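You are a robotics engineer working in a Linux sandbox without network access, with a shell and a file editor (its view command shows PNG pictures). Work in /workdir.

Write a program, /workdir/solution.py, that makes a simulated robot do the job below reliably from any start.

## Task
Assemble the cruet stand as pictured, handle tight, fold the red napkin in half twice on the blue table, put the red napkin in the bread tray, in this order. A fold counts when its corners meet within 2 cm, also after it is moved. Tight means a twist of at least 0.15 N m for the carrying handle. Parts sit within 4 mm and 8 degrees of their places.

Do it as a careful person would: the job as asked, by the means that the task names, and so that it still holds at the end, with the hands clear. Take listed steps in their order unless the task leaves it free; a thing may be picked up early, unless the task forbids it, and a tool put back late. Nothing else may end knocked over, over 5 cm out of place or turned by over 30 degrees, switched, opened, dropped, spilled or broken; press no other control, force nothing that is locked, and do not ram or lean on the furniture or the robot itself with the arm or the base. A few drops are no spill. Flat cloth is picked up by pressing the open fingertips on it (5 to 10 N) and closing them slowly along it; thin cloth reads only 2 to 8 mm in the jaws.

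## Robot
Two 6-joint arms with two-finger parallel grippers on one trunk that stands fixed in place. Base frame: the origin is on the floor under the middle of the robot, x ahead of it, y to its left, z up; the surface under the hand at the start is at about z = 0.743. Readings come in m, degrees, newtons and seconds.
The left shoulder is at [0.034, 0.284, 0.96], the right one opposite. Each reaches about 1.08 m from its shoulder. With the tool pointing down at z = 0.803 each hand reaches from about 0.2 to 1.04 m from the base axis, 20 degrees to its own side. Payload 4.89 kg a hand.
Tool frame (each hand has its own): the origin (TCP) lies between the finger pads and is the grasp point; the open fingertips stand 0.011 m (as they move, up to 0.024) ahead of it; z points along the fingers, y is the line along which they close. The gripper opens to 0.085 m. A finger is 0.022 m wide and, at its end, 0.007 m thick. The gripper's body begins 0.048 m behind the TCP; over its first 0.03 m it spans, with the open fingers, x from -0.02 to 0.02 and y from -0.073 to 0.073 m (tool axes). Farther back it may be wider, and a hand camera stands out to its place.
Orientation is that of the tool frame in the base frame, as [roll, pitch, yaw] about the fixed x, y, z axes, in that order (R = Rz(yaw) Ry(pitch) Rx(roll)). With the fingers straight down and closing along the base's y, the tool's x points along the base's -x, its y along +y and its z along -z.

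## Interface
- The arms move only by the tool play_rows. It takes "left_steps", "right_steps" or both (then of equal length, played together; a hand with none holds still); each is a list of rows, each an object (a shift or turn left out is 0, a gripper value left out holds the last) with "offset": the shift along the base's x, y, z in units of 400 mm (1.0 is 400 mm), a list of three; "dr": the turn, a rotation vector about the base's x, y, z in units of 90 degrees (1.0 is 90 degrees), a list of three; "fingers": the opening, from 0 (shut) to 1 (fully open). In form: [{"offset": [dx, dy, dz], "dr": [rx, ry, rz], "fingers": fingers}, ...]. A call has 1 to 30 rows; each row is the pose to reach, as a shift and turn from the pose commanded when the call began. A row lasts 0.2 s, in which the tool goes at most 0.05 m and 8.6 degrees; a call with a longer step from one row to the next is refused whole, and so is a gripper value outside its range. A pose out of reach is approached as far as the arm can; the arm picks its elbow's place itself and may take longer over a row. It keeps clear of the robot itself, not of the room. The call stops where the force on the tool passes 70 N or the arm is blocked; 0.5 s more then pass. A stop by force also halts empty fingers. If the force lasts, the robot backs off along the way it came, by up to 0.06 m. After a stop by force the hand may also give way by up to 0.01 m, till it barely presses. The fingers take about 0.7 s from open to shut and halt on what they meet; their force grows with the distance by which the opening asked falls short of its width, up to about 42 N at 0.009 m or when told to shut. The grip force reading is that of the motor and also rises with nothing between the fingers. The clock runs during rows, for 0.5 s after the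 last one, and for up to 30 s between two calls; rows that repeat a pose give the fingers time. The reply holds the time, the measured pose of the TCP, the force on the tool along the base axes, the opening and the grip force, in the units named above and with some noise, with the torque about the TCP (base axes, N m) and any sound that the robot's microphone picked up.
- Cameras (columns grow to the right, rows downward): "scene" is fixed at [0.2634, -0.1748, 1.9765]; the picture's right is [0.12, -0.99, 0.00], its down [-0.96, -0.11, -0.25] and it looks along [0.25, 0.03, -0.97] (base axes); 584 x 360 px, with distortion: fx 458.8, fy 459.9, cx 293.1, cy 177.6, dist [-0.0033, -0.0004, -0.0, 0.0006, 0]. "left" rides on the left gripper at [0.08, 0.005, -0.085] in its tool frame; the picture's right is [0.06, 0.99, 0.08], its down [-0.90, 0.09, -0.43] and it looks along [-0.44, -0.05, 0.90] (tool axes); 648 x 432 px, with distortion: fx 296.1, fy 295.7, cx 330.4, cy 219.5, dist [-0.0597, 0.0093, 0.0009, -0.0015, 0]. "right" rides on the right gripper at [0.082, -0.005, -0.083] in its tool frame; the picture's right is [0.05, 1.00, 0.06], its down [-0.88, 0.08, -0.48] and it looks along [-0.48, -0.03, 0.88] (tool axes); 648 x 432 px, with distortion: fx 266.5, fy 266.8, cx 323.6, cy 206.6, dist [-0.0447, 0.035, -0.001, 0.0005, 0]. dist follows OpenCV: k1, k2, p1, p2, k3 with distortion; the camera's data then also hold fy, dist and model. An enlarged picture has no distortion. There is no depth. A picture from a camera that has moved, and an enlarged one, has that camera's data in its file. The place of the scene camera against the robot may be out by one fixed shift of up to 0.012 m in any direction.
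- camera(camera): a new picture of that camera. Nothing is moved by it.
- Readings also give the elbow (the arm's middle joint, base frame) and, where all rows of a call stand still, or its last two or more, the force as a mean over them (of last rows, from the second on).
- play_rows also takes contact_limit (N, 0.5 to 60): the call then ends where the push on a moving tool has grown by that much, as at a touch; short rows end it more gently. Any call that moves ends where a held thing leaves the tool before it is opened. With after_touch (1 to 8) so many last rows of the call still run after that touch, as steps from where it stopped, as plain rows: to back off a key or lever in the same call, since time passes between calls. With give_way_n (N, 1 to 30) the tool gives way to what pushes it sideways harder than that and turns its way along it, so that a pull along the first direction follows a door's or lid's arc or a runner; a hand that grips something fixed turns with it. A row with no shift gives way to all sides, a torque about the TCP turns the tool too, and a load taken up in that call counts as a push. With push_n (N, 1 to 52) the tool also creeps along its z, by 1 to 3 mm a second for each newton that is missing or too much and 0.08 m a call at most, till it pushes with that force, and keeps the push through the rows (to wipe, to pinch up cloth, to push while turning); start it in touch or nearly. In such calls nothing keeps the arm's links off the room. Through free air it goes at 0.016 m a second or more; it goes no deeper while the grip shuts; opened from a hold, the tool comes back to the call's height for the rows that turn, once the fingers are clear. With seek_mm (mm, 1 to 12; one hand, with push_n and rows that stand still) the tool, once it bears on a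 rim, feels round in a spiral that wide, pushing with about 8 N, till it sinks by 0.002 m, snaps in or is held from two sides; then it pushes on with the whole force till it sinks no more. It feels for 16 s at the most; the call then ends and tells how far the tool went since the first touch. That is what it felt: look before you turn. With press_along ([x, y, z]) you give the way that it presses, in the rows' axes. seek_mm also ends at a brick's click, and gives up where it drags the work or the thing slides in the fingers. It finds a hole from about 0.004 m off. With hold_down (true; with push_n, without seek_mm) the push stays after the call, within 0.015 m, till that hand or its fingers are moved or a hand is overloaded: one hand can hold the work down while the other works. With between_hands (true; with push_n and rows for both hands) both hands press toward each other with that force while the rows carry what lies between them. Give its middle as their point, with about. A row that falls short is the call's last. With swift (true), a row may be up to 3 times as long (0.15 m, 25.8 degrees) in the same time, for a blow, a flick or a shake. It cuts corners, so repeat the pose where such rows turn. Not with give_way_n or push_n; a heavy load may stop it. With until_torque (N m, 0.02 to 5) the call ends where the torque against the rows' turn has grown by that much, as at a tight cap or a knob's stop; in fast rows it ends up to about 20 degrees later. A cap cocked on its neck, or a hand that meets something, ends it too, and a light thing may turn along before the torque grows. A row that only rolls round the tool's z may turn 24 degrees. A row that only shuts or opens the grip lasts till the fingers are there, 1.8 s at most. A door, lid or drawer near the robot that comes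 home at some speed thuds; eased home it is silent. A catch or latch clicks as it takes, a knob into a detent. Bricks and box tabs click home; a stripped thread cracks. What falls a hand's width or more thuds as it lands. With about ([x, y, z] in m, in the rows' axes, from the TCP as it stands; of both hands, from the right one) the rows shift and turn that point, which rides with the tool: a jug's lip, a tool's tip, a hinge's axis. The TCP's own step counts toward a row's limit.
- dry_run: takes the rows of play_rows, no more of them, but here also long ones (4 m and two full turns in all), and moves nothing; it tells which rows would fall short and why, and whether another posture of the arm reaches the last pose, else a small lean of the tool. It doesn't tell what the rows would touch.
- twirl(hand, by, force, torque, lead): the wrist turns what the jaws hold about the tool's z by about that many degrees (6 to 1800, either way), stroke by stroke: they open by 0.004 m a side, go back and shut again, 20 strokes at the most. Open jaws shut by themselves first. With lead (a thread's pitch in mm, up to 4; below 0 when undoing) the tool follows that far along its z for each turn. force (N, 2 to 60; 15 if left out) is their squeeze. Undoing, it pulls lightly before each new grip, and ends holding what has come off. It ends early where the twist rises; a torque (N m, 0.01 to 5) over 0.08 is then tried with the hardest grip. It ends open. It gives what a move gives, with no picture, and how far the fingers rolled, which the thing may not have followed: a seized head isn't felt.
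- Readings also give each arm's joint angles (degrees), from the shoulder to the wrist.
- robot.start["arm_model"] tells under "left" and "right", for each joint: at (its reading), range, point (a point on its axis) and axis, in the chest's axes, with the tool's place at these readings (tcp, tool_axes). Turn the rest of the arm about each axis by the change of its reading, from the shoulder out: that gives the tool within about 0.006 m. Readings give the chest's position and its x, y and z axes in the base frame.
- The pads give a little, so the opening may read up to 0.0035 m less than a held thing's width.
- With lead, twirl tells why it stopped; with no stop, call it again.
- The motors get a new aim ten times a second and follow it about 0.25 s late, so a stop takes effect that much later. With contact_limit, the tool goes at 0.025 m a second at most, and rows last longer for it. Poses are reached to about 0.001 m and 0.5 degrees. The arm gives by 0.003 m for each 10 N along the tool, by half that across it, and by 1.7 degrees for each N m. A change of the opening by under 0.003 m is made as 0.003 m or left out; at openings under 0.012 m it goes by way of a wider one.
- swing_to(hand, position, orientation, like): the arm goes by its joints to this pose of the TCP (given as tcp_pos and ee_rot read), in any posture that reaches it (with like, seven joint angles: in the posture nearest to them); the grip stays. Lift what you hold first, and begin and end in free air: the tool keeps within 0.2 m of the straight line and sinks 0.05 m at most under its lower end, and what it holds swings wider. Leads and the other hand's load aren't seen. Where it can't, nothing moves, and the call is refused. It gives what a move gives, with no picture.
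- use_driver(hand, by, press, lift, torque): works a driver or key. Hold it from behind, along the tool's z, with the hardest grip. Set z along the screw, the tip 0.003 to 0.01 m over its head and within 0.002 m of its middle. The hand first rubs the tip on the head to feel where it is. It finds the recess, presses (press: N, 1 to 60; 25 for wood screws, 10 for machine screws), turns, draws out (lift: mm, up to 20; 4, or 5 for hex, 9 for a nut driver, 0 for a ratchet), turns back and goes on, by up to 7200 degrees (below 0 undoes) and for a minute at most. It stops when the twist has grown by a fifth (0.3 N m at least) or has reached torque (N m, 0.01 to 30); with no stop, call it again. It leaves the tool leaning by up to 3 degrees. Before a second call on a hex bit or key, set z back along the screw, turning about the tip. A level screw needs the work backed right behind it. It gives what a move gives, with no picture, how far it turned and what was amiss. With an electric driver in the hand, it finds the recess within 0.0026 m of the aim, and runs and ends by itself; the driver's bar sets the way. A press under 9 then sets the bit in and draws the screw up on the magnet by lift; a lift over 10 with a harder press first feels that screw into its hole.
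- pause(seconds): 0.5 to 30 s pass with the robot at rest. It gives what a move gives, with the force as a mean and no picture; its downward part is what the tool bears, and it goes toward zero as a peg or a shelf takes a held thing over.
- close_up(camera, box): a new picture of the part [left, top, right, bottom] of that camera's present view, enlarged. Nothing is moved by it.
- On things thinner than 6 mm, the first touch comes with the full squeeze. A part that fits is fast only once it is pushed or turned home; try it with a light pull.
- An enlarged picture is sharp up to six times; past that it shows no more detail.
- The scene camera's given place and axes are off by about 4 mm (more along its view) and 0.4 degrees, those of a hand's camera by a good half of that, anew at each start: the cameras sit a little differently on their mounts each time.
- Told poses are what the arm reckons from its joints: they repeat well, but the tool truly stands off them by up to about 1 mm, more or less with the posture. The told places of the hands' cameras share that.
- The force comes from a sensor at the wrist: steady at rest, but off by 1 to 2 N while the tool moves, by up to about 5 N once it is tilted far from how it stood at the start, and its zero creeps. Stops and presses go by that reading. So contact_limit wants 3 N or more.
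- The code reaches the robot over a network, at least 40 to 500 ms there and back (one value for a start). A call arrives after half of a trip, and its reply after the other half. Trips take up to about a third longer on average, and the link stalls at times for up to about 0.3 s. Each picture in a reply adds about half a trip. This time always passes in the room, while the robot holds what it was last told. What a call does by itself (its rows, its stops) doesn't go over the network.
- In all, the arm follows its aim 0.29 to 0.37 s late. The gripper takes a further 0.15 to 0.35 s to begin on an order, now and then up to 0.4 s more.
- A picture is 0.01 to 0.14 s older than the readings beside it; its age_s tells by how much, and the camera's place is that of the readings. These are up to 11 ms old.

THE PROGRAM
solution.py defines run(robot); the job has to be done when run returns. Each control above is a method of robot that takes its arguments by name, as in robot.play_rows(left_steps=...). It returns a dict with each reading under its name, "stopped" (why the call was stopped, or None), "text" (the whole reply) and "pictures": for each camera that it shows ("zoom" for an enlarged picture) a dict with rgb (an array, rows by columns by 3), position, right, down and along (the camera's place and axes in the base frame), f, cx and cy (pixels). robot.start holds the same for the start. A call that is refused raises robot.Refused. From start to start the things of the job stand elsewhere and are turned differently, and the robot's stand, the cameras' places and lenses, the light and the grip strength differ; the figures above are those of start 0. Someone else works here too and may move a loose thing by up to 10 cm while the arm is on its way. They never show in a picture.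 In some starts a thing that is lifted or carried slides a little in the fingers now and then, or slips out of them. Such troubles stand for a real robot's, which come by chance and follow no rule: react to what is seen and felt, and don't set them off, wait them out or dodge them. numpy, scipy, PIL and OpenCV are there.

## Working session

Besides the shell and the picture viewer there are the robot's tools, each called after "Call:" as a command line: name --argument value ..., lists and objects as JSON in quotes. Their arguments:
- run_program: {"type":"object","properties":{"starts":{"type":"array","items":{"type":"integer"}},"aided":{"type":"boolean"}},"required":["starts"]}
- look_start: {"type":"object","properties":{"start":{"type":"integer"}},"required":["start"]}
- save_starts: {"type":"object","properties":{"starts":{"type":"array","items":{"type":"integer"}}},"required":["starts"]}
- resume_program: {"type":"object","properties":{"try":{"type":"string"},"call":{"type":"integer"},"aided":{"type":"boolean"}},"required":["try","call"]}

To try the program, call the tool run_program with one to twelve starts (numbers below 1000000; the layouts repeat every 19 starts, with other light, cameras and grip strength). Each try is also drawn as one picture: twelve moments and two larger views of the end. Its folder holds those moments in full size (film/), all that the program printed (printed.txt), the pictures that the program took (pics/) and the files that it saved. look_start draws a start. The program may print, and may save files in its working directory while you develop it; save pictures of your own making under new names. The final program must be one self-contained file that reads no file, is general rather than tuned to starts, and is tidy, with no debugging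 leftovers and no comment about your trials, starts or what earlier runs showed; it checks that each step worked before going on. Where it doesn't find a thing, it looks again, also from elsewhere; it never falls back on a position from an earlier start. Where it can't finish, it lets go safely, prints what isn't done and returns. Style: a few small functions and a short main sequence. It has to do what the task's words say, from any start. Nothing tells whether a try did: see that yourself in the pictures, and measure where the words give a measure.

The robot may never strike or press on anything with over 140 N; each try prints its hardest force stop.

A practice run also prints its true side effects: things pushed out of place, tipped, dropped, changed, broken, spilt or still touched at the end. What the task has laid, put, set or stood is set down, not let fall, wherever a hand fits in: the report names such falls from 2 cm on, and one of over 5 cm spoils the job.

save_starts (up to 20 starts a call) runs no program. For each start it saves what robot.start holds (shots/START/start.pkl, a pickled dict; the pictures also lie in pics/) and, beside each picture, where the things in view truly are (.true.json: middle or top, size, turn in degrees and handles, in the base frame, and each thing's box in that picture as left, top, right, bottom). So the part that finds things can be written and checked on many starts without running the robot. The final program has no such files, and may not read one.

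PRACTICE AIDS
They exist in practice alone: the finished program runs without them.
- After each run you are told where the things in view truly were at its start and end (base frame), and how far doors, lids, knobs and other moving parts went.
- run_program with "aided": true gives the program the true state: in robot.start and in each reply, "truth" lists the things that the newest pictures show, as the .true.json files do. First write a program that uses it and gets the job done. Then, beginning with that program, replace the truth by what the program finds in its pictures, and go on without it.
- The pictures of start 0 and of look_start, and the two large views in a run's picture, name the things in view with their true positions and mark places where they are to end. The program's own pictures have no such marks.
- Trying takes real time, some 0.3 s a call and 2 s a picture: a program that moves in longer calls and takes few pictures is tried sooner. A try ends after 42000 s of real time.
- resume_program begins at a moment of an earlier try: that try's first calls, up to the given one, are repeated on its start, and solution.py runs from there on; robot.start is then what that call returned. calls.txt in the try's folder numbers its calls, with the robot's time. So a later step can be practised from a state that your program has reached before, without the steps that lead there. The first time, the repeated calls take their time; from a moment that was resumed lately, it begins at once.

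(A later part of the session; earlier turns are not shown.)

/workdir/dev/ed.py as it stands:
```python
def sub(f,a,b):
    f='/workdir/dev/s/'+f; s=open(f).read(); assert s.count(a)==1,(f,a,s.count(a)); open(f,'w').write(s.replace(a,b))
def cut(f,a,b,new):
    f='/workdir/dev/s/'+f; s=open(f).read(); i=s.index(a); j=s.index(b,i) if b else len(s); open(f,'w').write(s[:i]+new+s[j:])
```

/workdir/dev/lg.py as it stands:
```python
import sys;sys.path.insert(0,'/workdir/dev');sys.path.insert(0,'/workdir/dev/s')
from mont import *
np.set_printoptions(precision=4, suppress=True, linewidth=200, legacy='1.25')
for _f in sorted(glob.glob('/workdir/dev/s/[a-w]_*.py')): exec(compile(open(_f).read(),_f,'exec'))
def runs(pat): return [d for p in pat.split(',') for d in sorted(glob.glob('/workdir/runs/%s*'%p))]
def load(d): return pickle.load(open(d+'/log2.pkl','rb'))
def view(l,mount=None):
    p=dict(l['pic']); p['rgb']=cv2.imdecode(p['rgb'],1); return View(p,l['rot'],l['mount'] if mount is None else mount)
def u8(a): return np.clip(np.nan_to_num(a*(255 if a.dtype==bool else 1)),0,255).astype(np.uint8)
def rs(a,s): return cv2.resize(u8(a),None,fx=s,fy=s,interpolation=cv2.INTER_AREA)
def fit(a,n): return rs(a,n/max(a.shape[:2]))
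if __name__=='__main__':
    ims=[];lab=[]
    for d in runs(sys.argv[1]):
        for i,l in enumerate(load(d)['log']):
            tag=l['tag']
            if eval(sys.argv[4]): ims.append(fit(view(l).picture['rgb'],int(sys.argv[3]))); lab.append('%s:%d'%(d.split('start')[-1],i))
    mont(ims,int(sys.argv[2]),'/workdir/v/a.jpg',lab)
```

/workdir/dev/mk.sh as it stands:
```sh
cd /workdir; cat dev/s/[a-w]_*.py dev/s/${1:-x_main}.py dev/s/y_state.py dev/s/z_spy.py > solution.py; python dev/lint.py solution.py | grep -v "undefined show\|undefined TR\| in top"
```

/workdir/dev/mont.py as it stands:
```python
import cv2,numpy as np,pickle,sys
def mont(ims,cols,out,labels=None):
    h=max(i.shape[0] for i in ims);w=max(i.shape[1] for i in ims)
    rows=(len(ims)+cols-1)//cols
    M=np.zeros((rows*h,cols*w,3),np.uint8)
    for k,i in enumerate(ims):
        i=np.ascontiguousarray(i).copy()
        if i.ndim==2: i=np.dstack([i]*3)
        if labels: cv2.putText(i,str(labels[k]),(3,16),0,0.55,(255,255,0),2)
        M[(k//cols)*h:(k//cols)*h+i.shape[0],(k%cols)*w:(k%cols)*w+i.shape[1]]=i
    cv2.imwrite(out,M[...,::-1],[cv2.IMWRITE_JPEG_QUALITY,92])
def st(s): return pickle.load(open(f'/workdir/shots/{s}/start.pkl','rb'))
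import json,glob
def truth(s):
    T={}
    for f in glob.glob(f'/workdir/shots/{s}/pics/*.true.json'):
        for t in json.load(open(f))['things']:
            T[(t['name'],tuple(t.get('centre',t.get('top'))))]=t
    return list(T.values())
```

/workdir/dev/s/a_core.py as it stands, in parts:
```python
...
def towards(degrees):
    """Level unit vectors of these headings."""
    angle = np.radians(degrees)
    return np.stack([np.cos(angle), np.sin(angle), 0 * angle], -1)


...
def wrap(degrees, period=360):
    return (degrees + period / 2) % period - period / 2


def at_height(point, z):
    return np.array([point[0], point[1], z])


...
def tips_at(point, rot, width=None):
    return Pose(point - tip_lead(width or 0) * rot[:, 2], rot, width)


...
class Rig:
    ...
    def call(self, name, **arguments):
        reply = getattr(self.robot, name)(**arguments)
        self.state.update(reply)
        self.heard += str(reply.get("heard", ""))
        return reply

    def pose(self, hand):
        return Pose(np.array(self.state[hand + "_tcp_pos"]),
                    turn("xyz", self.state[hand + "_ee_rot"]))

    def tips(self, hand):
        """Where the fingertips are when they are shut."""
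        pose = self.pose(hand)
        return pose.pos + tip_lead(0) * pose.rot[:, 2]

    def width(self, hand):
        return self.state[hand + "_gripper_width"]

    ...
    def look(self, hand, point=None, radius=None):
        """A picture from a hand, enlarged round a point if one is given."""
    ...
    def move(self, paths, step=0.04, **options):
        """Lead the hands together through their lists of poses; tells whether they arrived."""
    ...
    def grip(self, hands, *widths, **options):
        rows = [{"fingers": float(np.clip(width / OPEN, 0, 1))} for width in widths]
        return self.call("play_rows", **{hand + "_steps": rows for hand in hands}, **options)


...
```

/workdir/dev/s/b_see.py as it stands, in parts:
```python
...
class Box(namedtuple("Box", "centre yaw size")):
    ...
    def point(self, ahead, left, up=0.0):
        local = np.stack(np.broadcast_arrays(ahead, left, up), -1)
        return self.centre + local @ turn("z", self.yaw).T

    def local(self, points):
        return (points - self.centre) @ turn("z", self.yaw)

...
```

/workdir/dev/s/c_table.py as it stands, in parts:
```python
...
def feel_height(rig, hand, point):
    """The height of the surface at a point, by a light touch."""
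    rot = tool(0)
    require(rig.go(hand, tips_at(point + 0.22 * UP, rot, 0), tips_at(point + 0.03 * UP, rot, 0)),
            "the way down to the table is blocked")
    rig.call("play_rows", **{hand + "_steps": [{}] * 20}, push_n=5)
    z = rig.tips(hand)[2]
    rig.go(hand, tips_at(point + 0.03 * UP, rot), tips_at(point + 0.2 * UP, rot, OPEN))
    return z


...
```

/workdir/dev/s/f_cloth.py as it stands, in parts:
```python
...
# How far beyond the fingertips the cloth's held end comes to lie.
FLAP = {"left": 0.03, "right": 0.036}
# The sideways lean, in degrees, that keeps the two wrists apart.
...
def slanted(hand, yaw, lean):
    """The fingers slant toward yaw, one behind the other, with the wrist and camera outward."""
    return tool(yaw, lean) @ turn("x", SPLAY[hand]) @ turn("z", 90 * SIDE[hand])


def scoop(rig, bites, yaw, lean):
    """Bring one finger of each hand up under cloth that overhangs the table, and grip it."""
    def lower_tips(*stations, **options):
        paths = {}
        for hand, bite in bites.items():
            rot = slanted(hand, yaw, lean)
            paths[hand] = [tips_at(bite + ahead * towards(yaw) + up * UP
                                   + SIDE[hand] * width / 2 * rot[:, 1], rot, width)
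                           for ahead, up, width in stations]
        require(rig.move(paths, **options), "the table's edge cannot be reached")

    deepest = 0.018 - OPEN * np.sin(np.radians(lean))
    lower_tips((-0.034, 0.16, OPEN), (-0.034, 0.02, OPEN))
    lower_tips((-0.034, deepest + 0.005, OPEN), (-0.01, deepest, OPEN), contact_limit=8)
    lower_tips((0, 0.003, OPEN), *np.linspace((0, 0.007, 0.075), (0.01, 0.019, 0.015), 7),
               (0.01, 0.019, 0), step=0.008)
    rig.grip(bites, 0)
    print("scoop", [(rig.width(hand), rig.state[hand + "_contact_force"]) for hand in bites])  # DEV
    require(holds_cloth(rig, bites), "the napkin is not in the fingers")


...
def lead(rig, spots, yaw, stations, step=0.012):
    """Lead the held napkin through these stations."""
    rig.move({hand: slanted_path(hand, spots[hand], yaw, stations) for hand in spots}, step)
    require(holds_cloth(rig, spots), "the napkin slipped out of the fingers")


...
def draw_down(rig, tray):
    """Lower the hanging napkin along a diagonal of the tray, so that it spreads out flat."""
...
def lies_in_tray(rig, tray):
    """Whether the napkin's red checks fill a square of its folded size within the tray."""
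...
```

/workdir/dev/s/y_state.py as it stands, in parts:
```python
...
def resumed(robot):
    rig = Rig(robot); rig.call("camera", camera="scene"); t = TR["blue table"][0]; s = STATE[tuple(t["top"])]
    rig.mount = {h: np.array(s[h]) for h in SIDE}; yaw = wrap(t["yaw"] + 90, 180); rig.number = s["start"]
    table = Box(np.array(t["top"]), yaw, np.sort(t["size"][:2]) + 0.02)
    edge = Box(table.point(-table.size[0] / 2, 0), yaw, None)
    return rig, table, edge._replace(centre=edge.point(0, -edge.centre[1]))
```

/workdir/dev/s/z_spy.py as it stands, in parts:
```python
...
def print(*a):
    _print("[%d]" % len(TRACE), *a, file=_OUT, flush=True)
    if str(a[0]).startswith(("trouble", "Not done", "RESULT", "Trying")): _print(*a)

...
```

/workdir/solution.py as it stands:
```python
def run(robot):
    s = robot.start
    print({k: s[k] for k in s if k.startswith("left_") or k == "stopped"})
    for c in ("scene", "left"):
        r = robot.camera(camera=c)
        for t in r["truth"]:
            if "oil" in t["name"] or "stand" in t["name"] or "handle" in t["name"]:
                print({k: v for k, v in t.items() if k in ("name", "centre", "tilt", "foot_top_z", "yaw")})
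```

View /workdir/v/a.jpg

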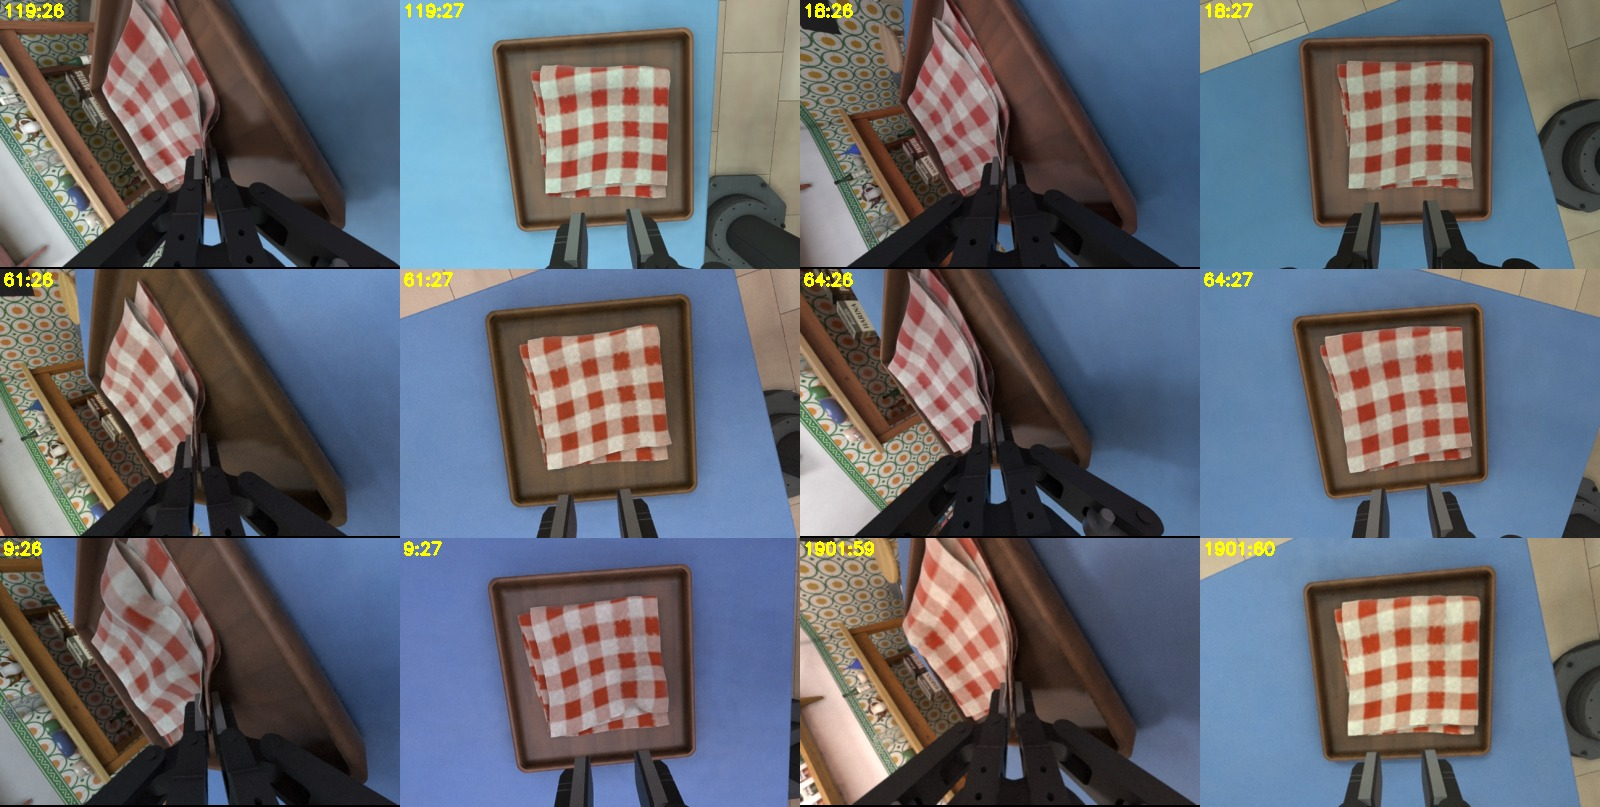

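```bash
cd /workdir/dev; cat s/x_lay.py s/x_res.py s/x_var.py s/x_cloth.py state.py; cut -c1-300 s/y_state.py; tail -42 ../runs/054_start1901/calls.txt | tr '\n' ';' | sed 's/play_rows/pr/g'
```

```text
def run(robot):
    global SNAP
    rig, table, edge = resumed(robot); SNAP = True
    t = TR["bread tray inside"][0]
    tray = Box(at_height(t["top"], edge.centre[2] + 0.02), wrap(t["yaw"], 90), np.array([0.225, 0.225]))
    draw_down(rig, tray); lies_in_tray(rig, tray)


def run(robot):
    rig, table, edge = resumed(robot)
    square = Box(at_height(TR["red napkin"][0]["centre"], edge.centre[2]), edge.yaw, (0.16, 0.16))
    stand = Box(edge.point(0.3, edge.local(square.centre)[1] + 0.22), 0, None)
    _play = Rig.play
    def play(self, rows, options, tolerance=0.004):
        who = _who(); n = 4 if "lead" in who and len(rows) > 20 and rows[-1]["right"].pos[2] < 0.85 else 30
        for i in range(0, len(rows), n):
            ok = _play(self, rows[i:i + n], options, tolerance)
            if n < 30: rig.tag = "snap hand"; rig.look("right"); rig.tag = ""
        return ok
    Rig.play = play
    tray = lay_in_tray(rig, table, edge, square, stand); lies_in_tray(rig, tray)


def try_scoop(rig, edge, bites, yaw, lean, end, depth=None, lo=-0.01):
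    def lower_tips(*stations, **options):
        paths = {}
        for hand, bite in bites.items():
            rot = slanted(hand, yaw, lean)
            paths[hand] = [tips_at(bite + ahead * towards(yaw) + up * UP + SIDE[hand] * width / 2 * rot[:, 1], rot, width) for ahead, up, width in stations]
        require(rig.move(paths, **options), "the table's edge cannot be reached")
    deepest = depth or 0.018 - OPEN * np.sin(np.radians(lean))
    C0 = np.array(TR["red napkin"][0]["own_corners"])
    lower_tips((-0.034, 0.16, OPEN), (-0.034, 0.02, OPEN))
    lower_tips((-0.034, deepest + 0.005, OPEN), (lo, deepest, OPEN), contact_limit=8)
    lower_tips((0, 0.003, OPEN), *np.linspace((0, 0.007, 0.075), (*end, 0.015), 7), (*end, 0), step=0.008)
    rig.grip(bites, 0); rig.tag = "snap hand"; rig.look("right"); rig.tag = ""
    C = np.array(TR["red napkin"][0]["own_corners"]); n = 2 if len(bites) == 2 else 4
    loc = ((C - rig.tips("right")) @ rig.pose("right").rot)[:n]
    print("VAR", n, lean, end, lo, "pre", np.round(Box(bites["right"], yaw, None).local(C0)[:n] * 1000).astype(int).T.tolist(), "flap", np.round(-loc[:, 2] * 1000).astype(int), "x", np.round(loc[:, 0] * 1000).astype(int), [rig.width(h) for h in bites])
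    lower_tips((-0.002, 0.007, 0), *[(-0.002, 0.007, 0.03)] * 4, (-0.045, 0.01, 0.03), (-0.045, 0.05, 0.03), step=0.008)

def run(robot):
    rig = Rig(robot)
    table, napkin = find_table(rig)
    park(rig, "left")
    t = [TR[k][0] for k in TR if "stand" in k and "leaflet" not in k][0]
    stand = Box(np.array(t["centre"]), t["yaw"], t["size"][:2])
    edge = persist(rig, 3, front_edge, rig, table)
    strip = persist(rig, 4, fold_once, rig, edge, napkin, stand)
    for end in ((0.012, 0.022), (0.008, 0.014), (0.018, 0.024), (0.015, 0.013)):
        strip, bites = present(rig, edge, strip, OVERHANG)
        try_scoop(rig, edge, bites, edge.yaw, 32, end); park(rig, "left")
    square = persist(rig, 4, fold_again, rig, edge, strip)
    square = persist(rig, 3, turn_to_edge, rig, edge, square)
    for lean, end in ((40, (0.012, 0.022)), (40, (0.005, 0.014)), (40, (0.015, 0.013)), (55, (0.008, 0.018)), (55, (0.015, 0.013))):
        bite = {"right": Box(present(rig, edge, square, OVERHANG + 0.006)[1]["right"], edge.yaw, None).point(-0.007, 0.015)}
        try_scoop(rig, edge, bite, edge.yaw + 55, lean, end, -0.034)


def run(robot):
    rig = Rig(robot)
    try:
        table, napkin = find_table(rig)
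        park(rig, "left")
        t = [TR[k][0] for k in TR if "stand" in k and "leaflet" not in k][0]
        stand = Box(np.array(t["centre"]), t["yaw"], t["size"][:2])
        edge = persist(rig, 3, front_edge, rig, table)
        strip = persist(rig, 4, fold_once, rig, edge, napkin, stand)
        square = persist(rig, 4, fold_again, rig, edge, strip)
        square = persist(rig, 3, turn_to_edge, rig, edge, square)
        tray = persist(rig, 4, lay_in_tray, rig, table, edge, square, stand)
        require(lies_in_tray(rig, tray), "the napkin does not lie folded in the tray")
    except Failed as trouble:
        print("Not done:", trouble)
"""python dev/state.py RUNS -> dev/s/y_state.py with the mounts of those tries, keyed by the true table top"""
from lg import *
S={}
for d in runs(sys.argv[1]):
    L=load(d)['log']; key=tuple(L[-1]['truth']['blue table'][0]['top'])
    S[key]=dict(start=int(d.split('start')[-1]),**{h:np.round([l for l in L if l['cam']==h][-1]['mount'],5).tolist() for h in SIDE})
open('/workdir/dev/s/y_state.py','w').write('''
STATE = %r
def resumed(robot):
    rig = Rig(robot); rig.call("camera", camera="scene"); t = TR["blue table"][0]; s = STATE[tuple(t["top"])]
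    rig.mount = {h: np.array(s[h]) for h in SIDE}; yaw = wrap(t["yaw"] + 90, 180); rig.number = s["start"]
    table = Box(np.array(t["top"]), yaw, np.sort(t["size"][:2]) + 0.02)
    edge = Box(table.point(-table.size[0] / 2, 0), yaw, None)
    return rig, table, edge._replace(centre=edge.point(0, -edge.centre[1]))
'''%S)

STATE = {(0.85, -0.074, 0.735): {'start': 1, 'left': [-0.00154, 0.00027, 0.00297, -0.00028, -0.00576, -0.00366], 'right': [0.00222, 0.0, -0.00233, -0.00075, -0.00514, -0.00057]}, (0.745, -0.177, 0.747): {'start': 10, 'left': [0.00171, 0.00235, -0.00125, -0.00065, -0.00211, -0.00466], 'right': [0.000
def resumed(robot):
    rig = Rig(robot); rig.call("camera", camera="scene"); t = TR["blue table"][0]; s = STATE[tuple(t["top"])]
    rig.mount = {h: np.array(s[h]) for h in SIDE}; yaw = wrap(t["yaw"] + 90, 180); rig.number = s["start"]
    table = Box(np.array(t["top"]), yaw, np.sort(t["size"][:2]) + 0.02)
    edge = Box(table.point(-table.size[0] / 2, 0), yaw, None)
    return rig, table, edge._replace(centre=edge.point(0, -edge.centre[1]))
275 538.3 s camera;276 543.2 s pr;277 546.6 s pr;278 549.8 s pr;279 550.7 s pr;280 553.6 s pr;281 553.7 s camera;282 557.7 s pr;283 561.2 s pr;284 562.8 s pr;285 566.5 s pr;286 567.6 s pr;287 569.4 s pr;288 569.5 s camera;289 572.4 s pr;290 575.9 s pr;291 580.8 s pr;292 582.4 s pr;293 583.7 s pr;294 588.4 s pr;295 588.5 s camera;296 592.4 s pr;297 596.1 s pr;298 599.7 s pr;299 600.6 s pr;300 604.5 s pr;301 607.2 s pr;302 607.3 s camera;303 608.9 s pr;304 609.0 s camera;305 612.0 s pr;306 612.0 s camera;307 615.8 s pr;308 622.6 s pr;309 624.3 s pr;310 627.6 s pr;311 628.9 s pr;312 633.3 s pr;313 633.4 s close_up;314 634.3 s pr;315 635.3 s pr;316 638.2 s pr;
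```

```bash
cd /workdir/dev; python state.py 052,055_start1901; sed -i 's/s = STATE\[tuple(t\["top"\])\]/s = STATE.get(tuple(t["top"]), dict(start=0, left=[0.0] * 6, right=[0.0] * 6))/' state.py s/y_state.py
for s in 1900 1910; do tail -30 ../runs/054_start$s/calls.txt | grep camera | tr '\n' ';'; echo; done
cat > s/x_sc.py <<'E'


def run(robot):
    rig, table, edge = resumed(robot)
    def corners():
        rig.call("camera", camera="scene"); return np.array(TR["red napkin"][0]["own_corners"])
    mm = lambda x: str(np.round(x * 1000).astype(int).tolist()).replace(" ", "")
    C = edge.local(corners()); print("RESULT pre", mm(C))
    exec(VARIANT, globals())
    bite, yaw = edge.point(BX, C[:, 1].min() + BY), edge.yaw + YAW
    rot = slanted("right", yaw, LEAN)
    def lower_tips(*stations, **options):
        rig.move({"right": [tips_at(bite + a * towards(yaw) + u * UP - w / 2 * rot[:, 1], rot, w) for a, u, w in stations]}, **options)
    deepest = 0.018 - OPEN * np.sin(np.radians(min(LEAN, 40)))
    lower_tips((-0.034, 0.16, OPEN), (-0.034, 0.02, OPEN))
    lower_tips((-0.034, deepest + 0.005, OPEN), (LOW, deepest, OPEN), contact_limit=8)
    for part in PATH:
        lower_tips(*part, step=0.008)
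        if len(PATH) > 1: print("RESULT", mm(np.array(part[-1])), mm(Box(bite, yaw, None).local(corners()))); rig.tag = "snap"; rig.look("right")
    rig.grip(["right"], 0); rig.tag = "snap"; rig.look("right")
    loc = (corners() - rig.tips("right")) @ rig.pose("right").rot
    print("RESULT flap", mm(-loc[:, 2]), "x", mm(loc[:, 0]), rig.width("right"))
    if FULL:
        lead(rig, {"right": bite}, yaw, [(0.02, 0.03, LEAN), (0.08, 0.12, 30), (0.12, 0.28, 10)], 0.02)
        loc = (corners() - rig.tips("right")) @ rig.pose("right").rot; print("RESULT hung", mm(-loc[:, 2]), "x", mm(loc[:, 0]))
        t = TR["bread tray inside"][0]
        tray = Box(at_height(t["top"], edge.centre[2] + 0.02), wrap(t["yaw"], 90), np.array([0.225, 0.225]))
        draw_down(rig, tray); lies_in_tray(rig, tray)

BX, BY, YAW, LEAN, LOW, FULL = -0.013, 0.028, 55, 40, -0.01, True
BASE = [(0, 0.003, OPEN), *np.linspace((0, 0.007, 0.075), (0.01, 0.019, 0.015), 7), (0.01, 0.019, 0)]
E
cat > sc.sh <<'E'
cd /workdir; sh dev/mk.sh x_sc >/dev/null; python - "$1" <<'F'
import sys
open('/workdir/solution.py','a').write('\nVARIANT = %r\n'%sys.argv[1])
F
E
sh sc.sh "PATH=[BASE[:1],BASE[1:3],BASE[3:5],BASE[5:7],BASE[7:8],BASE[8:]]"
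```

```text
250 486.4 s camera;257 506.2 s camera;264 525.7 s camera;266 527.6 s camera;268 530.8 s camera;
252 562.5 s camera;259 583.7 s camera;266 604.8 s camera;268 607.1 s camera;270 610.5 s camera;
```

Call:
resume_program --try "054_start1901" --call 295 --aided true

```text
start 1901: the program ran to its end; ended at 637 s after 37 calls; force stops 0; side effects: none; picture: runs/057_start1901/film.png
truly, at the start (base frame, m): cruet stand middle [0.857, 0.208, 0.753], turned -96.0 degrees; oil cruet middle [0.894, 0.345, 0.782], turned 122.0 degrees; vinegar cruet middle [0.723, 0.259, 0.782], turned 52.0 degrees; salt pot middle [0.661, 0.138, 0.761], turned 50.0 degrees; paprika pot middle [0.645, 0.358, 0.761], turned -146.0 degrees; cork stopper middle [0.733, 0.132, 0.746], turned 115.0 degrees; cork stopper middle [0.585, 0.222, 0.746], turned -66.0 degrees; carrying handle middle [0.817, 0.378, 0.798], turned -111.0 degrees; red napkin middle [0.766, -0.105, 0.735], its own corners [[0.603, 0.066, 0.735], [0.597, -0.256, 0.735], [0.92, -0.269, 0.735], [0.926, 0.054, 0.735]], 100% lying open; blue table top [0.85, -0.074, 0.735], turned -92.0 degrees; bread tray inside top [0.709, -0.395, 0.74], turned -107.0 degrees; bread tray middle [0.709, -0.395, 0.747], turned -107.0 degrees
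truly, at the end (base frame, m): cruet stand middle [0.851, 0.205, 0.753], turned -98.0 degrees; oil cruet middle [0.888, 0.244, 0.794], turned 122.0 degrees; vinegar cruet middle [0.877, 0.157, 0.794], turned 53.0 degrees; salt pot middle [0.821, 0.253, 0.773], turned 50.0 degrees; paprika pot middle [0.808, 0.168, 0.773], turned -146.0 degrees; cork stopper middle [0.877, 0.157, 0.841], turned 115.0 degrees; cork stopper middle [0.888, 0.244, 0.841], turned -67.0 degrees; carrying handle middle [0.851, 0.205, 0.823], turned -66.0 degrees; red napkin middle [0.701, -0.395, 0.745], its own corners [[0.798, -0.343, 0.742], [0.792, -0.34, 0.742], [0.799, -0.345, 0.74], [0.797, -0.36, 0.74]], 27% lying open; blue table top [0.85, -0.074, 0.735], turned -92.0 degrees; bread tray inside top [0.709, -0.395, 0.74], turned -107.0 degrees; bread tray middle [0.709, -0.395, 0.747], turned -107.0 degrees; red tape gun middle [0.727, 0.619, 0.764], turned 23.0 degrees
RESULT pre [[-29,-47,-2],[-22,-49,0],[-29,-48,-5],[-29,-39,-6]]
RESULT [0,3,85] [[-22,0,32],[-20,-9,29],[-22,-2,30],[-16,2,24]]
RESULT [2,9,65] [[-18,0,36],[-17,-9,34],[-19,-1,34],[-9,5,24]]
RESULT [5,13,45] [[-17,-1,41],[-15,-10,38],[-16,-3,40],[-6,5,28]]
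RESULT [8,17,25] [[-14,-3,47],[-12,-10,44],[-13,-3,45],[-2,5,33]]
RESULT [10,19,15] [[-7,-2,53],[-6,-10,49],[-7,-4,50],[3,5,37]]
RESULT [10,19,0] [[-13,-2,48],[-11,-10,45],[-13,-3,46],[-3,4,33]]
RESULT flap [37,34,36,19] x [0,9,2,-5] 0.0027
RESULT hung [37,33,35,19] x [1,9,2,-5]
RESULT tray [[70,76,-13],[63,77,-13],[71,74,-15],[74,59,-15]] max 21
```

```bash
cd /workdir/dev; python lg.py 057 4 420 "tag=='snap' and i<10"
```

```text
(no output)
```

View /workdir/v/a.jpg

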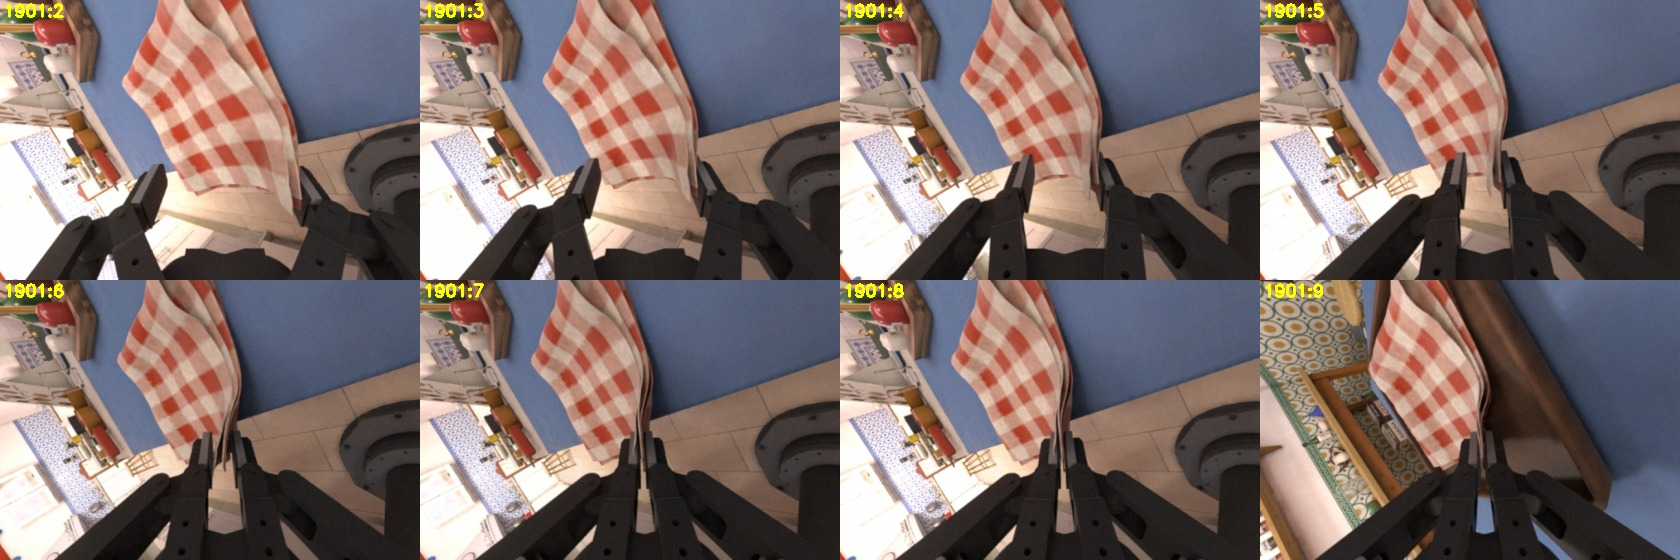

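```bash
cd /workdir/dev; sh sc.sh "PATH=[[*np.linspace((0,0.004,OPEN),(0.01,0.019,0.015),21),(0.01,0.019,0)]]"
```

```text
(no output)
```

Call:
resume_program --try "054_start1901" --call 295 --aided true

```text
start 1901: the program ran to its end; ended at 633 s after 20 calls; force stops 0; side effects: none; picture: runs/058_start1901/film.png
truly, at the start (base frame, m): cruet stand middle [0.857, 0.208, 0.753], turned -96.0 degrees; oil cruet middle [0.894, 0.345, 0.782], turned 122.0 degrees; vinegar cruet middle [0.723, 0.259, 0.782], turned 52.0 degrees; salt pot middle [0.661, 0.138, 0.761], turned 50.0 degrees; paprika pot middle [0.645, 0.358, 0.761], turned -146.0 degrees; cork stopper middle [0.733, 0.132, 0.746], turned 115.0 degrees; cork stopper middle [0.585, 0.222, 0.746], turned -66.0 degrees; carrying handle middle [0.817, 0.378, 0.798], turned -111.0 degrees; red napkin middle [0.766, -0.105, 0.735], its own corners [[0.603, 0.066, 0.735], [0.597, -0.256, 0.735], [0.92, -0.269, 0.735], [0.926, 0.054, 0.735]], 100% lying open; blue table top [0.85, -0.074, 0.735], turned -92.0 degrees; bread tray inside top [0.709, -0.395, 0.74], turned -107.0 degrees; bread tray middle [0.709, -0.395, 0.747], turned -107.0 degrees
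truly, at the end (base frame, m): cruet stand middle [0.851, 0.205, 0.753], turned -98.0 degrees; oil cruet middle [0.888, 0.244, 0.794], turned 122.0 degrees; vinegar cruet middle [0.877, 0.157, 0.794], turned 53.0 degrees; salt pot middle [0.821, 0.253, 0.773], turned 50.0 degrees; paprika pot middle [0.808, 0.168, 0.773], turned -146.0 degrees; cork stopper middle [0.877, 0.157, 0.841], turned 115.0 degrees; cork stopper middle [0.888, 0.244, 0.841], turned -67.0 degrees; carrying handle middle [0.851, 0.205, 0.823], turned -66.0 degrees; red napkin middle [0.704, -0.392, 0.745], its own corners [[0.8, -0.344, 0.743], [0.795, -0.34, 0.743], [0.802, -0.346, 0.74], [0.802, -0.355, 0.74]], 27% lying open; blue table top [0.85, -0.074, 0.735], turned -92.0 degrees; bread tray inside top [0.709, -0.395, 0.74], turned -107.0 degrees; bread tray middle [0.709, -0.395, 0.747], turned -107.0 degrees; red tape gun middle [0.727, 0.619, 0.764], turned 23.0 degrees
RESULT pre [[-29,-47,-2],[-22,-49,0],[-29,-48,-5],[-29,-39,-6]]
RESULT flap [39,35,36,25] x [-1,7,-1,-4] 0.0032
RESULT hung [38,34,36,26] x [-1,7,-1,-4]
RESULT tray [[72,75,-12],[66,78,-12],[75,74,-15],[77,65,-15]] max 17
```

```bash
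cd /workdir/dev; cat > e1.py <<'E'
from ed import *
sub('f_cloth.py','''    lower_tips((0, 0.003, OPEN), *np.linspace((0, 0.007, 0.075), (0.01, 0.019, 0.015), 7),
               (0.01, 0.019, 0), step=0.008)
''','''    closing = np.linspace((0, 0.004, OPEN), (0.01, 0.019, 0.015), 21)
    lower_tips(*closing, (0.01, 0.019, 0), step=0.008)
''')
sub('f_cloth.py','FLAP = {"left": 0.03, "right": 0.036}','FLAP = {"left": 0.032, "right": 0.04}')
E
python e1.py; cd ..; sh dev/mk.sh x_cloth
```

```text
unused: ['assemble', 'resumed'] lines 1291
```

Call:
run_program --starts '[1901,1900,1910,119,9,18]' --aided true

```text
start 1901: the program ran to its end; ended at 213 s after 91 calls; force stops 0; side effects: none; picture: runs/059_start1901/film.png
truly, at the start (base frame, m): cruet stand middle [0.857, 0.208, 0.753], turned -96.0 degrees; oil cruet middle [0.894, 0.345, 0.782], turned 122.0 degrees; vinegar cruet middle [0.723, 0.259, 0.782], turned 52.0 degrees; salt pot middle [0.661, 0.138, 0.761], turned 50.0 degrees; paprika pot middle [0.645, 0.358, 0.761], turned -146.0 degrees; cork stopper middle [0.733, 0.132, 0.746], turned 115.0 degrees; cork stopper middle [0.585, 0.222, 0.746], turned -66.0 degrees; carrying handle middle [0.817, 0.378, 0.798], turned -111.0 degrees; red napkin middle [0.766, -0.105, 0.735], its own corners [[0.603, 0.066, 0.735], [0.597, -0.256, 0.735], [0.92, -0.269, 0.735], [0.926, 0.054, 0.735]], 100% lying open; blue table top [0.85, -0.074, 0.735], turned -92.0 degrees; bread tray inside top [0.709, -0.395, 0.74], turned -107.0 degrees; bread tray middle [0.709, -0.395, 0.747], turned -107.0 degrees
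truly, at the end (base frame, m): cruet stand middle [0.857, 0.208, 0.753], turned -96.0 degrees; oil cruet middle [0.894, 0.345, 0.782], turned 122.0 degrees; vinegar cruet middle [0.723, 0.259, 0.782], turned 52.0 degrees; salt pot middle [0.661, 0.138, 0.761], turned 50.0 degrees; paprika pot middle [0.645, 0.358, 0.761], turned -146.0 degrees; cork stopper middle [0.733, 0.132, 0.746], turned 115.0 degrees; cork stopper middle [0.585, 0.222, 0.746], turned -66.0 degrees; carrying handle middle [0.817, 0.378, 0.798], turned -111.0 degrees; red napkin middle [0.705, -0.393, 0.745], its own corners [[0.801, -0.347, 0.743], [0.796, -0.343, 0.743], [0.803, -0.345, 0.741], [0.805, -0.355, 0.74]], 27% lying open; blue table top [0.85, -0.074, 0.735], turned -92.0 degrees; bread tray inside top [0.709, -0.395, 0.74], turned -107.0 degrees; bread tray middle [0.709, -0.395, 0.747], turned -107.0 degrees; red tape gun middle [0.727, 0.619, 0.764], turned 23.0 degrees
RESULT f2 [[291,-134,5],[294,-130,5],[295,-137,2],[287,-134,1]] max 9
RESULT tray [[73,73,-11],[67,75,-11],[74,75,-13],[79,66,-14]] max 15

start 1900: the program ran to its end; ended at 215 s after 91 calls; force stops 0; side effects: none; picture: runs/059_start1900/film.png
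truly, at the start (base frame, m): cruet stand middle [0.725, 0.13, 0.761], turned -89.0 degrees; oil cruet middle [0.518, 0.238, 0.79], turned -88.0 degrees; vinegar cruet middle [0.522, 0.064, 0.79], turned -60.0 degrees; salt pot middle [0.473, 0.335, 0.769], turned -161.0 degrees; paprika pot middle [0.745, 0.257, 0.769], turned -8.0 degrees; cork stopper middle [0.603, 0.098, 0.754], turned -31.0 degrees; cork stopper middle [0.55, 0.143, 0.754], turned 101.0 degrees; carrying handle middle [0.686, 0.255, 0.805], turned -67.0 degrees; red napkin middle [0.599, -0.171, 0.743], its own corners [[0.443, 0.006, 0.744], [0.425, -0.316, 0.744], [0.747, -0.342, 0.744], [0.765, -0.019, 0.744]], 100% lying open; blue table top [0.711, -0.152, 0.743], turned -93.0 degrees; bread tray inside top [0.647, -0.499, 0.748], turned -109.0 degrees; bread tray middle [0.647, -0.499, 0.756], turned -109.0 degrees; red tape gun middle [0.634, 0.468, 0.772], turned 8.0 degrees; cruet leaflet middle [0.928, 0.116, 0.874], turned -93.0 degrees
truly, at the end (base frame, m): cruet stand middle [0.725, 0.13, 0.761], turned -89.0 degrees; oil cruet middle [0.518, 0.238, 0.79], turned -88.0 degrees; vinegar cruet middle [0.522, 0.064, 0.79], turned -60.0 degrees; salt pot middle [0.473, 0.335, 0.769], turned -161.0 degrees; paprika pot middle [0.745, 0.257, 0.769], turned -8.0 degrees; cork stopper middle [0.603, 0.098, 0.754], turned -31.0 degrees; cork stopper middle [0.55, 0.143, 0.754], turned 101.0 degrees; carrying handle middle [0.686, 0.255, 0.805], turned -67.0 degrees; red napkin middle [0.642, -0.498, 0.752], its own corners [[0.736, -0.452, 0.751], [0.734, -0.453, 0.75], [0.74, -0.453, 0.749], [0.739, -0.459, 0.749]], 27% lying open; blue table top [0.711, -0.152, 0.743], turned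 -93.0 degrees; bread tray inside top [0.647, -0.499, 0.748], turned -109.0 degrees; bread tray middle [0.647, -0.499, 0.756], turned -109.0 degrees; red tape gun middle [0.634, 0.468, 0.772], turned 8.0 degrees; tumbler middle [0.794, 0.557, 0.789], turned -8.0 degrees; brown carton back bottom flap middle [0.563, 0.752, 0.754], turned to 0.0 degrees (shut 90.0, open 0.0)
truly, parts that move: brown carton right bottom flap turns from 90 (shut) to 0 (open) degrees: -0 at the start, -0 to -0 on the way, -0 at the end; brown carton back bottom flap turns from 90 (shut) to 0 (open) degrees: 0 at the start, 0 to 0 on the way, 0 at the end
RESULT f2 [[298,-200,3],[299,-197,3],[301,-204,1],[296,-198,1]] max 9
RESULT tray [[69,74,-12],[68,72,-13],[74,74,-14],[75,68,-14]] max 8

start 1910: the program ran to its end; ended at 239 s after 91 calls; force stops 0; side effects: none; picture: runs/059_start1910/film.png
truly, at the start (base frame, m): cruet stand middle [0.787, 0.09, 0.765], turned -83.0 degrees; oil cruet middle [0.813, 0.236, 0.792], turned -108.0 degrees; vinegar cruet middle [0.586, 0.244, 0.792], turned -155.0 degrees; salt pot middle [0.575, 0.057, 0.772], turned -123.0 degrees; paprika pot middle [0.668, 0.27, 0.772], turned 120.0 degrees; cork stopper middle [0.699, 0.197, 0.758], turned 141.0 degrees; cork stopper middle [0.606, 0.289, 0.758], turned -169.0 degrees; carrying handle middle [0.855, 0.285, 0.808], turned -105.0 degrees; red napkin middle [0.64, -0.206, 0.748], its own corners [[0.492, -0.022, 0.748], [0.459, -0.343, 0.748], [0.78, -0.383, 0.748], [0.813, -0.062, 0.748]], 100% lying open; blue table top [0.745, -0.177, 0.747], turned -95.0 degrees; bread tray inside top [0.689, -0.528, 0.752], turned -93.0 degrees; tumbler middle [0.635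, 0.494, 0.793], turned -5.0 degrees; bread tray middle [0.689, -0.528, 0.76], turned -93.0 degrees
truly, at the end (base frame, m): cruet stand middle [0.787, 0.09, 0.765], turned -83.0 degrees; oil cruet middle [0.813, 0.236, 0.792], turned -108.0 degrees; vinegar cruet middle [0.586, 0.244, 0.792], turned -155.0 degrees; salt pot middle [0.575, 0.057, 0.772], turned -123.0 degrees; paprika pot middle [0.668, 0.27, 0.772], turned 120.0 degrees; cork stopper middle [0.699, 0.197, 0.758], turned 141.0 degrees; cork stopper middle [0.606, 0.289, 0.758], turned -169.0 degrees; carrying handle middle [0.855, 0.285, 0.808], turned -105.0 degrees; red napkin middle [0.685, -0.53, 0.757], its own corners [[0.765, -0.46, 0.755], [0.761, -0.459, 0.755], [0.766, -0.458, 0.753], [0.768, -0.464, 0.753]], 27% lying open; blue table top [0.745, -0.177, 0.747], turned -95.0 degrees; bread tray inside top [0.689, -0.528, 0.752], turned -93.0 degrees; bread tray middle [0.689, -0.528, 0.76], turned -93.0 degrees; tumbler middle [0.635, 0.494, 0.793], turned -5.0 degrees; red tape gun middle [0.756, 0.45, 0.776], turned 57.0 degrees
RESULT f2 [[291,-240,2],[294,-236,2],[295,-242,1],[290,-238,0]] max 6
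RESULT tray [[72,74,-13],[68,74,-13],[73,76,-15],[75,70,-15]] max 9

start 119: the program ran to its end; ended at 202 s after 90 calls; force stops 0; side effects: none; picture: runs/059_start119/film.png
truly, at the start (base frame, m): cruet stand middle [0.75, 0.206, 0.767], turned -96.0 degrees; oil cruet middle [0.78, 0.426, 0.794], turned -137.0 degrees; vinegar cruet middle [0.63, 0.343, 0.794], turned 48.0 degrees; salt pot middle [0.553, 0.254, 0.774], turned -87.0 degrees; paprika pot middle [0.619, 0.266, 0.774], turned 90.0 degrees; cork stopper middle [0.628, 0.167, 0.76], turned 133.0 degrees; cork stopper middle [0.554, 0.152, 0.76], turned 64.0 degrees; carrying handle middle [0.73, 0.336, 0.808], turned -51.0 degrees; red napkin middle [0.632, -0.091, 0.75], its own corners [[0.447, 0.056, 0.75], [0.486, -0.265, 0.75], [0.808, -0.232, 0.75], [0.768, 0.089, 0.75]], 100% lying open; blue table top [0.746, -0.065, 0.749], turned -89.0 degrees; bread tray inside top [0.589, -0.397, 0.754], turned -87.0 degrees; bread tray middle [0.589, -0.397, 0.762], turned -87.0 degrees; cruet leaflet middle [0.943, 0.2, 0.881], turned -87.0 degrees; red tape gun middle [0.617, 0.566, 0.778], turned 42.0 degrees
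truly, at the end (base frame, m): cruet stand middle [0.75, 0.206, 0.767], turned -96.0 degrees; oil cruet middle [0.78, 0.426, 0.794], turned -137.0 degrees; vinegar cruet middle [0.63, 0.343, 0.794], turned 48.0 degrees; salt pot middle [0.553, 0.254, 0.774], turned -87.0 degrees; paprika pot middle [0.619, 0.266, 0.774], turned 90.0 degrees; cork stopper middle [0.628, 0.167, 0.76], turned 133.0 degrees; cork stopper middle [0.554, 0.152, 0.76], turned 64.0 degrees; carrying handle middle [0.73, 0.336, 0.808], turned -51.0 degrees; red napkin middle [0.586, -0.4, 0.758], its own corners [[0.657, -0.321, 0.757], [0.656, -0.321, 0.756], [0.657, -0.321, 0.755], [0.66, -0.325, 0.755]], 28% lying open; blue table top [0.746, -0.065, 0.749], turned -89.0 degrees; bread tray inside top [0.589, -0.397, 0.754], turned -87.0 degrees; bread tray middle [0.589, -0.397, 0.762], turned -87.0 degrees; red tape gun middle [0.617, 0.566, 0.778], turned 42.0 degrees
RESULT f2 [[296,-149,3],[297,-146,3],[300,-150,2],[294,-146,1]] max 7
RESULT tray [[72,72,-12],[71,72,-13],[72,72,-14],[75,67,-14]] max 6

start 9: the program ran to its end; ended at 221 s after 92 calls; force stops 0; side effects: none; picture: runs/059_start9/film.png
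truly, at the start (base frame, m): cruet stand middle [0.83, 0.075, 0.75], turned -95.0 degrees; oil cruet middle [0.664, 0.243, 0.777], turned -141.0 degrees; vinegar cruet middle [0.879, 0.33, 0.777], turned 54.0 degrees; salt pot middle [0.653, 0.345, 0.757], turned 57.0 degrees; paprika pot middle [0.633, 0.146, 0.757], turned 168.0 degrees; cork stopper middle [0.581, 0.061, 0.743], turned 173.0 degrees; cork stopper middle [0.627, 0.057, 0.743], turned -141.0 degrees; carrying handle middle [0.785, 0.281, 0.791], turned -88.0 degrees; red napkin middle [0.743, -0.179, 0.732], its own corners [[0.583, -0.005, 0.733], [0.571, -0.328, 0.733], [0.894, -0.346, 0.733], [0.906, -0.023, 0.733]], 100% lying open; blue table top [0.825, -0.15, 0.732], turned -93.0 degrees; bread tray inside top [0.755, -0.467, 0.737], turned -94.0 degrees; red tape gun middle [0.779, 0.474, 0.761], turned -4.0 degrees; bread tray middle [0.755, -0.467, 0.745], turned -94.0 degrees
truly, at the end (base frame, m): cruet stand middle [0.83, 0.075, 0.75], turned -95.0 degrees; oil cruet middle [0.664, 0.243, 0.777], turned -141.0 degrees; vinegar cruet middle [0.879, 0.33, 0.777], turned 54.0 degrees; salt pot middle [0.653, 0.345, 0.757], turned 57.0 degrees; paprika pot middle [0.633, 0.146, 0.757], turned 168.0 degrees; cork stopper middle [0.581, 0.061, 0.743], turned 173.0 degrees; cork stopper middle [0.627, 0.057, 0.743], turned -141.0 degrees; carrying handle middle [0.785, 0.281, 0.791], turned -88.0 degrees; red napkin middle [0.754, -0.47, 0.741], its own corners [[0.826, -0.398, 0.741], [0.83, -0.401, 0.739], [0.832, -0.404, 0.739], [0.836, -0.406, 0.738]], 26% lying open; blue table top [0.825, -0.15, 0.732], turned -93.0 degrees; bread tray inside top [0.755, -0.467, 0.737], turned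 -94.0 degrees; bread tray middle [0.755, -0.467, 0.745], turned -94.0 degrees
RESULT f2 [[302,-246,3],[303,-246,2],[305,-252,0],[298,-248,0]] max 9
RESULT tray [[66,74,-12],[70,71,-14],[72,68,-14],[77,67,-15]] max 13

start 18: the program ran to its end; ended at 218 s after 91 calls; force stops 0; side effects: none; picture: runs/059_start18/film.png
truly, at the start (base frame, m): cruet stand middle [0.811, 0.261, 0.753], turned 86.0 degrees; oil cruet middle [0.925, 0.454, 0.78], turned 138.0 degrees; vinegar cruet middle [0.784, 0.437, 0.78], turned -35.0 degrees; salt pot middle [0.624, 0.268, 0.76], turned -4.0 degrees; paprika pot middle [0.706, 0.268, 0.76], turned 50.0 degrees; cork stopper middle [0.693, 0.35, 0.746], turned -9.0 degrees; cork stopper middle [0.614, 0.385, 0.746], turned 142.0 degrees; carrying handle middle [0.801, 0.39, 0.795], turned -80.0 degrees; red napkin middle [0.792, -0.049, 0.736], its own corners [[0.637, 0.129, 0.736], [0.617, -0.193, 0.736], [0.938, -0.22, 0.736], [0.958, 0.103, 0.736]], 100% lying open; blue table top [0.878, -0.014, 0.736], turned -91.0 degrees; bread tray inside top [0.799, -0.356, 0.74], turned -115.0 degrees; syrup bottle middle [0.633, 0.662, 0.801], turned 96.0 degrees
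truly, at the end (base frame, m): cruet stand middle [0.811, 0.261, 0.753], turned 86.0 degrees; oil cruet middle [0.925, 0.454, 0.78], turned 138.0 degrees; vinegar cruet middle [0.784, 0.437, 0.78], turned -35.0 degrees; salt pot middle [0.624, 0.268, 0.76], turned -4.0 degrees; paprika pot middle [0.706, 0.268, 0.76], turned 50.0 degrees; cork stopper middle [0.693, 0.35, 0.746], turned -9.0 degrees; cork stopper middle [0.614, 0.385, 0.746], turned 142.0 degrees; carrying handle middle [0.801, 0.39, 0.795], turned -80.0 degrees; red napkin middle [0.803, -0.357, 0.744], its own corners [[0.895, -0.321, 0.745], [0.9, -0.325, 0.743], [0.901, -0.326, 0.741], [0.901, -0.328, 0.741]], 27% lying open; blue table top [0.878, -0.014, 0.736], turned -91.0 degrees; bread tray inside top [0.799, -0.356, 0.74], turned -115.0 degrees; bread tray middle [0.799, -0.356, 0.747], turned -115.0 degrees; syrup bottle middle [0.633, 0.662, 0.801], turned 96.0 degrees
RESULT f2 [[295,-80,-1],[294,-83,-2],[299,-87,-3],[292,-81,-4]] max 9
RESULT tray [[71,73,-15],[77,71,-17],[79,71,-19],[80,69,-19]] max 10
```

```bash
cd /workdir; sh dev/mk.sh x_main
```

```text
unused: ['resumed'] lines 1297
```

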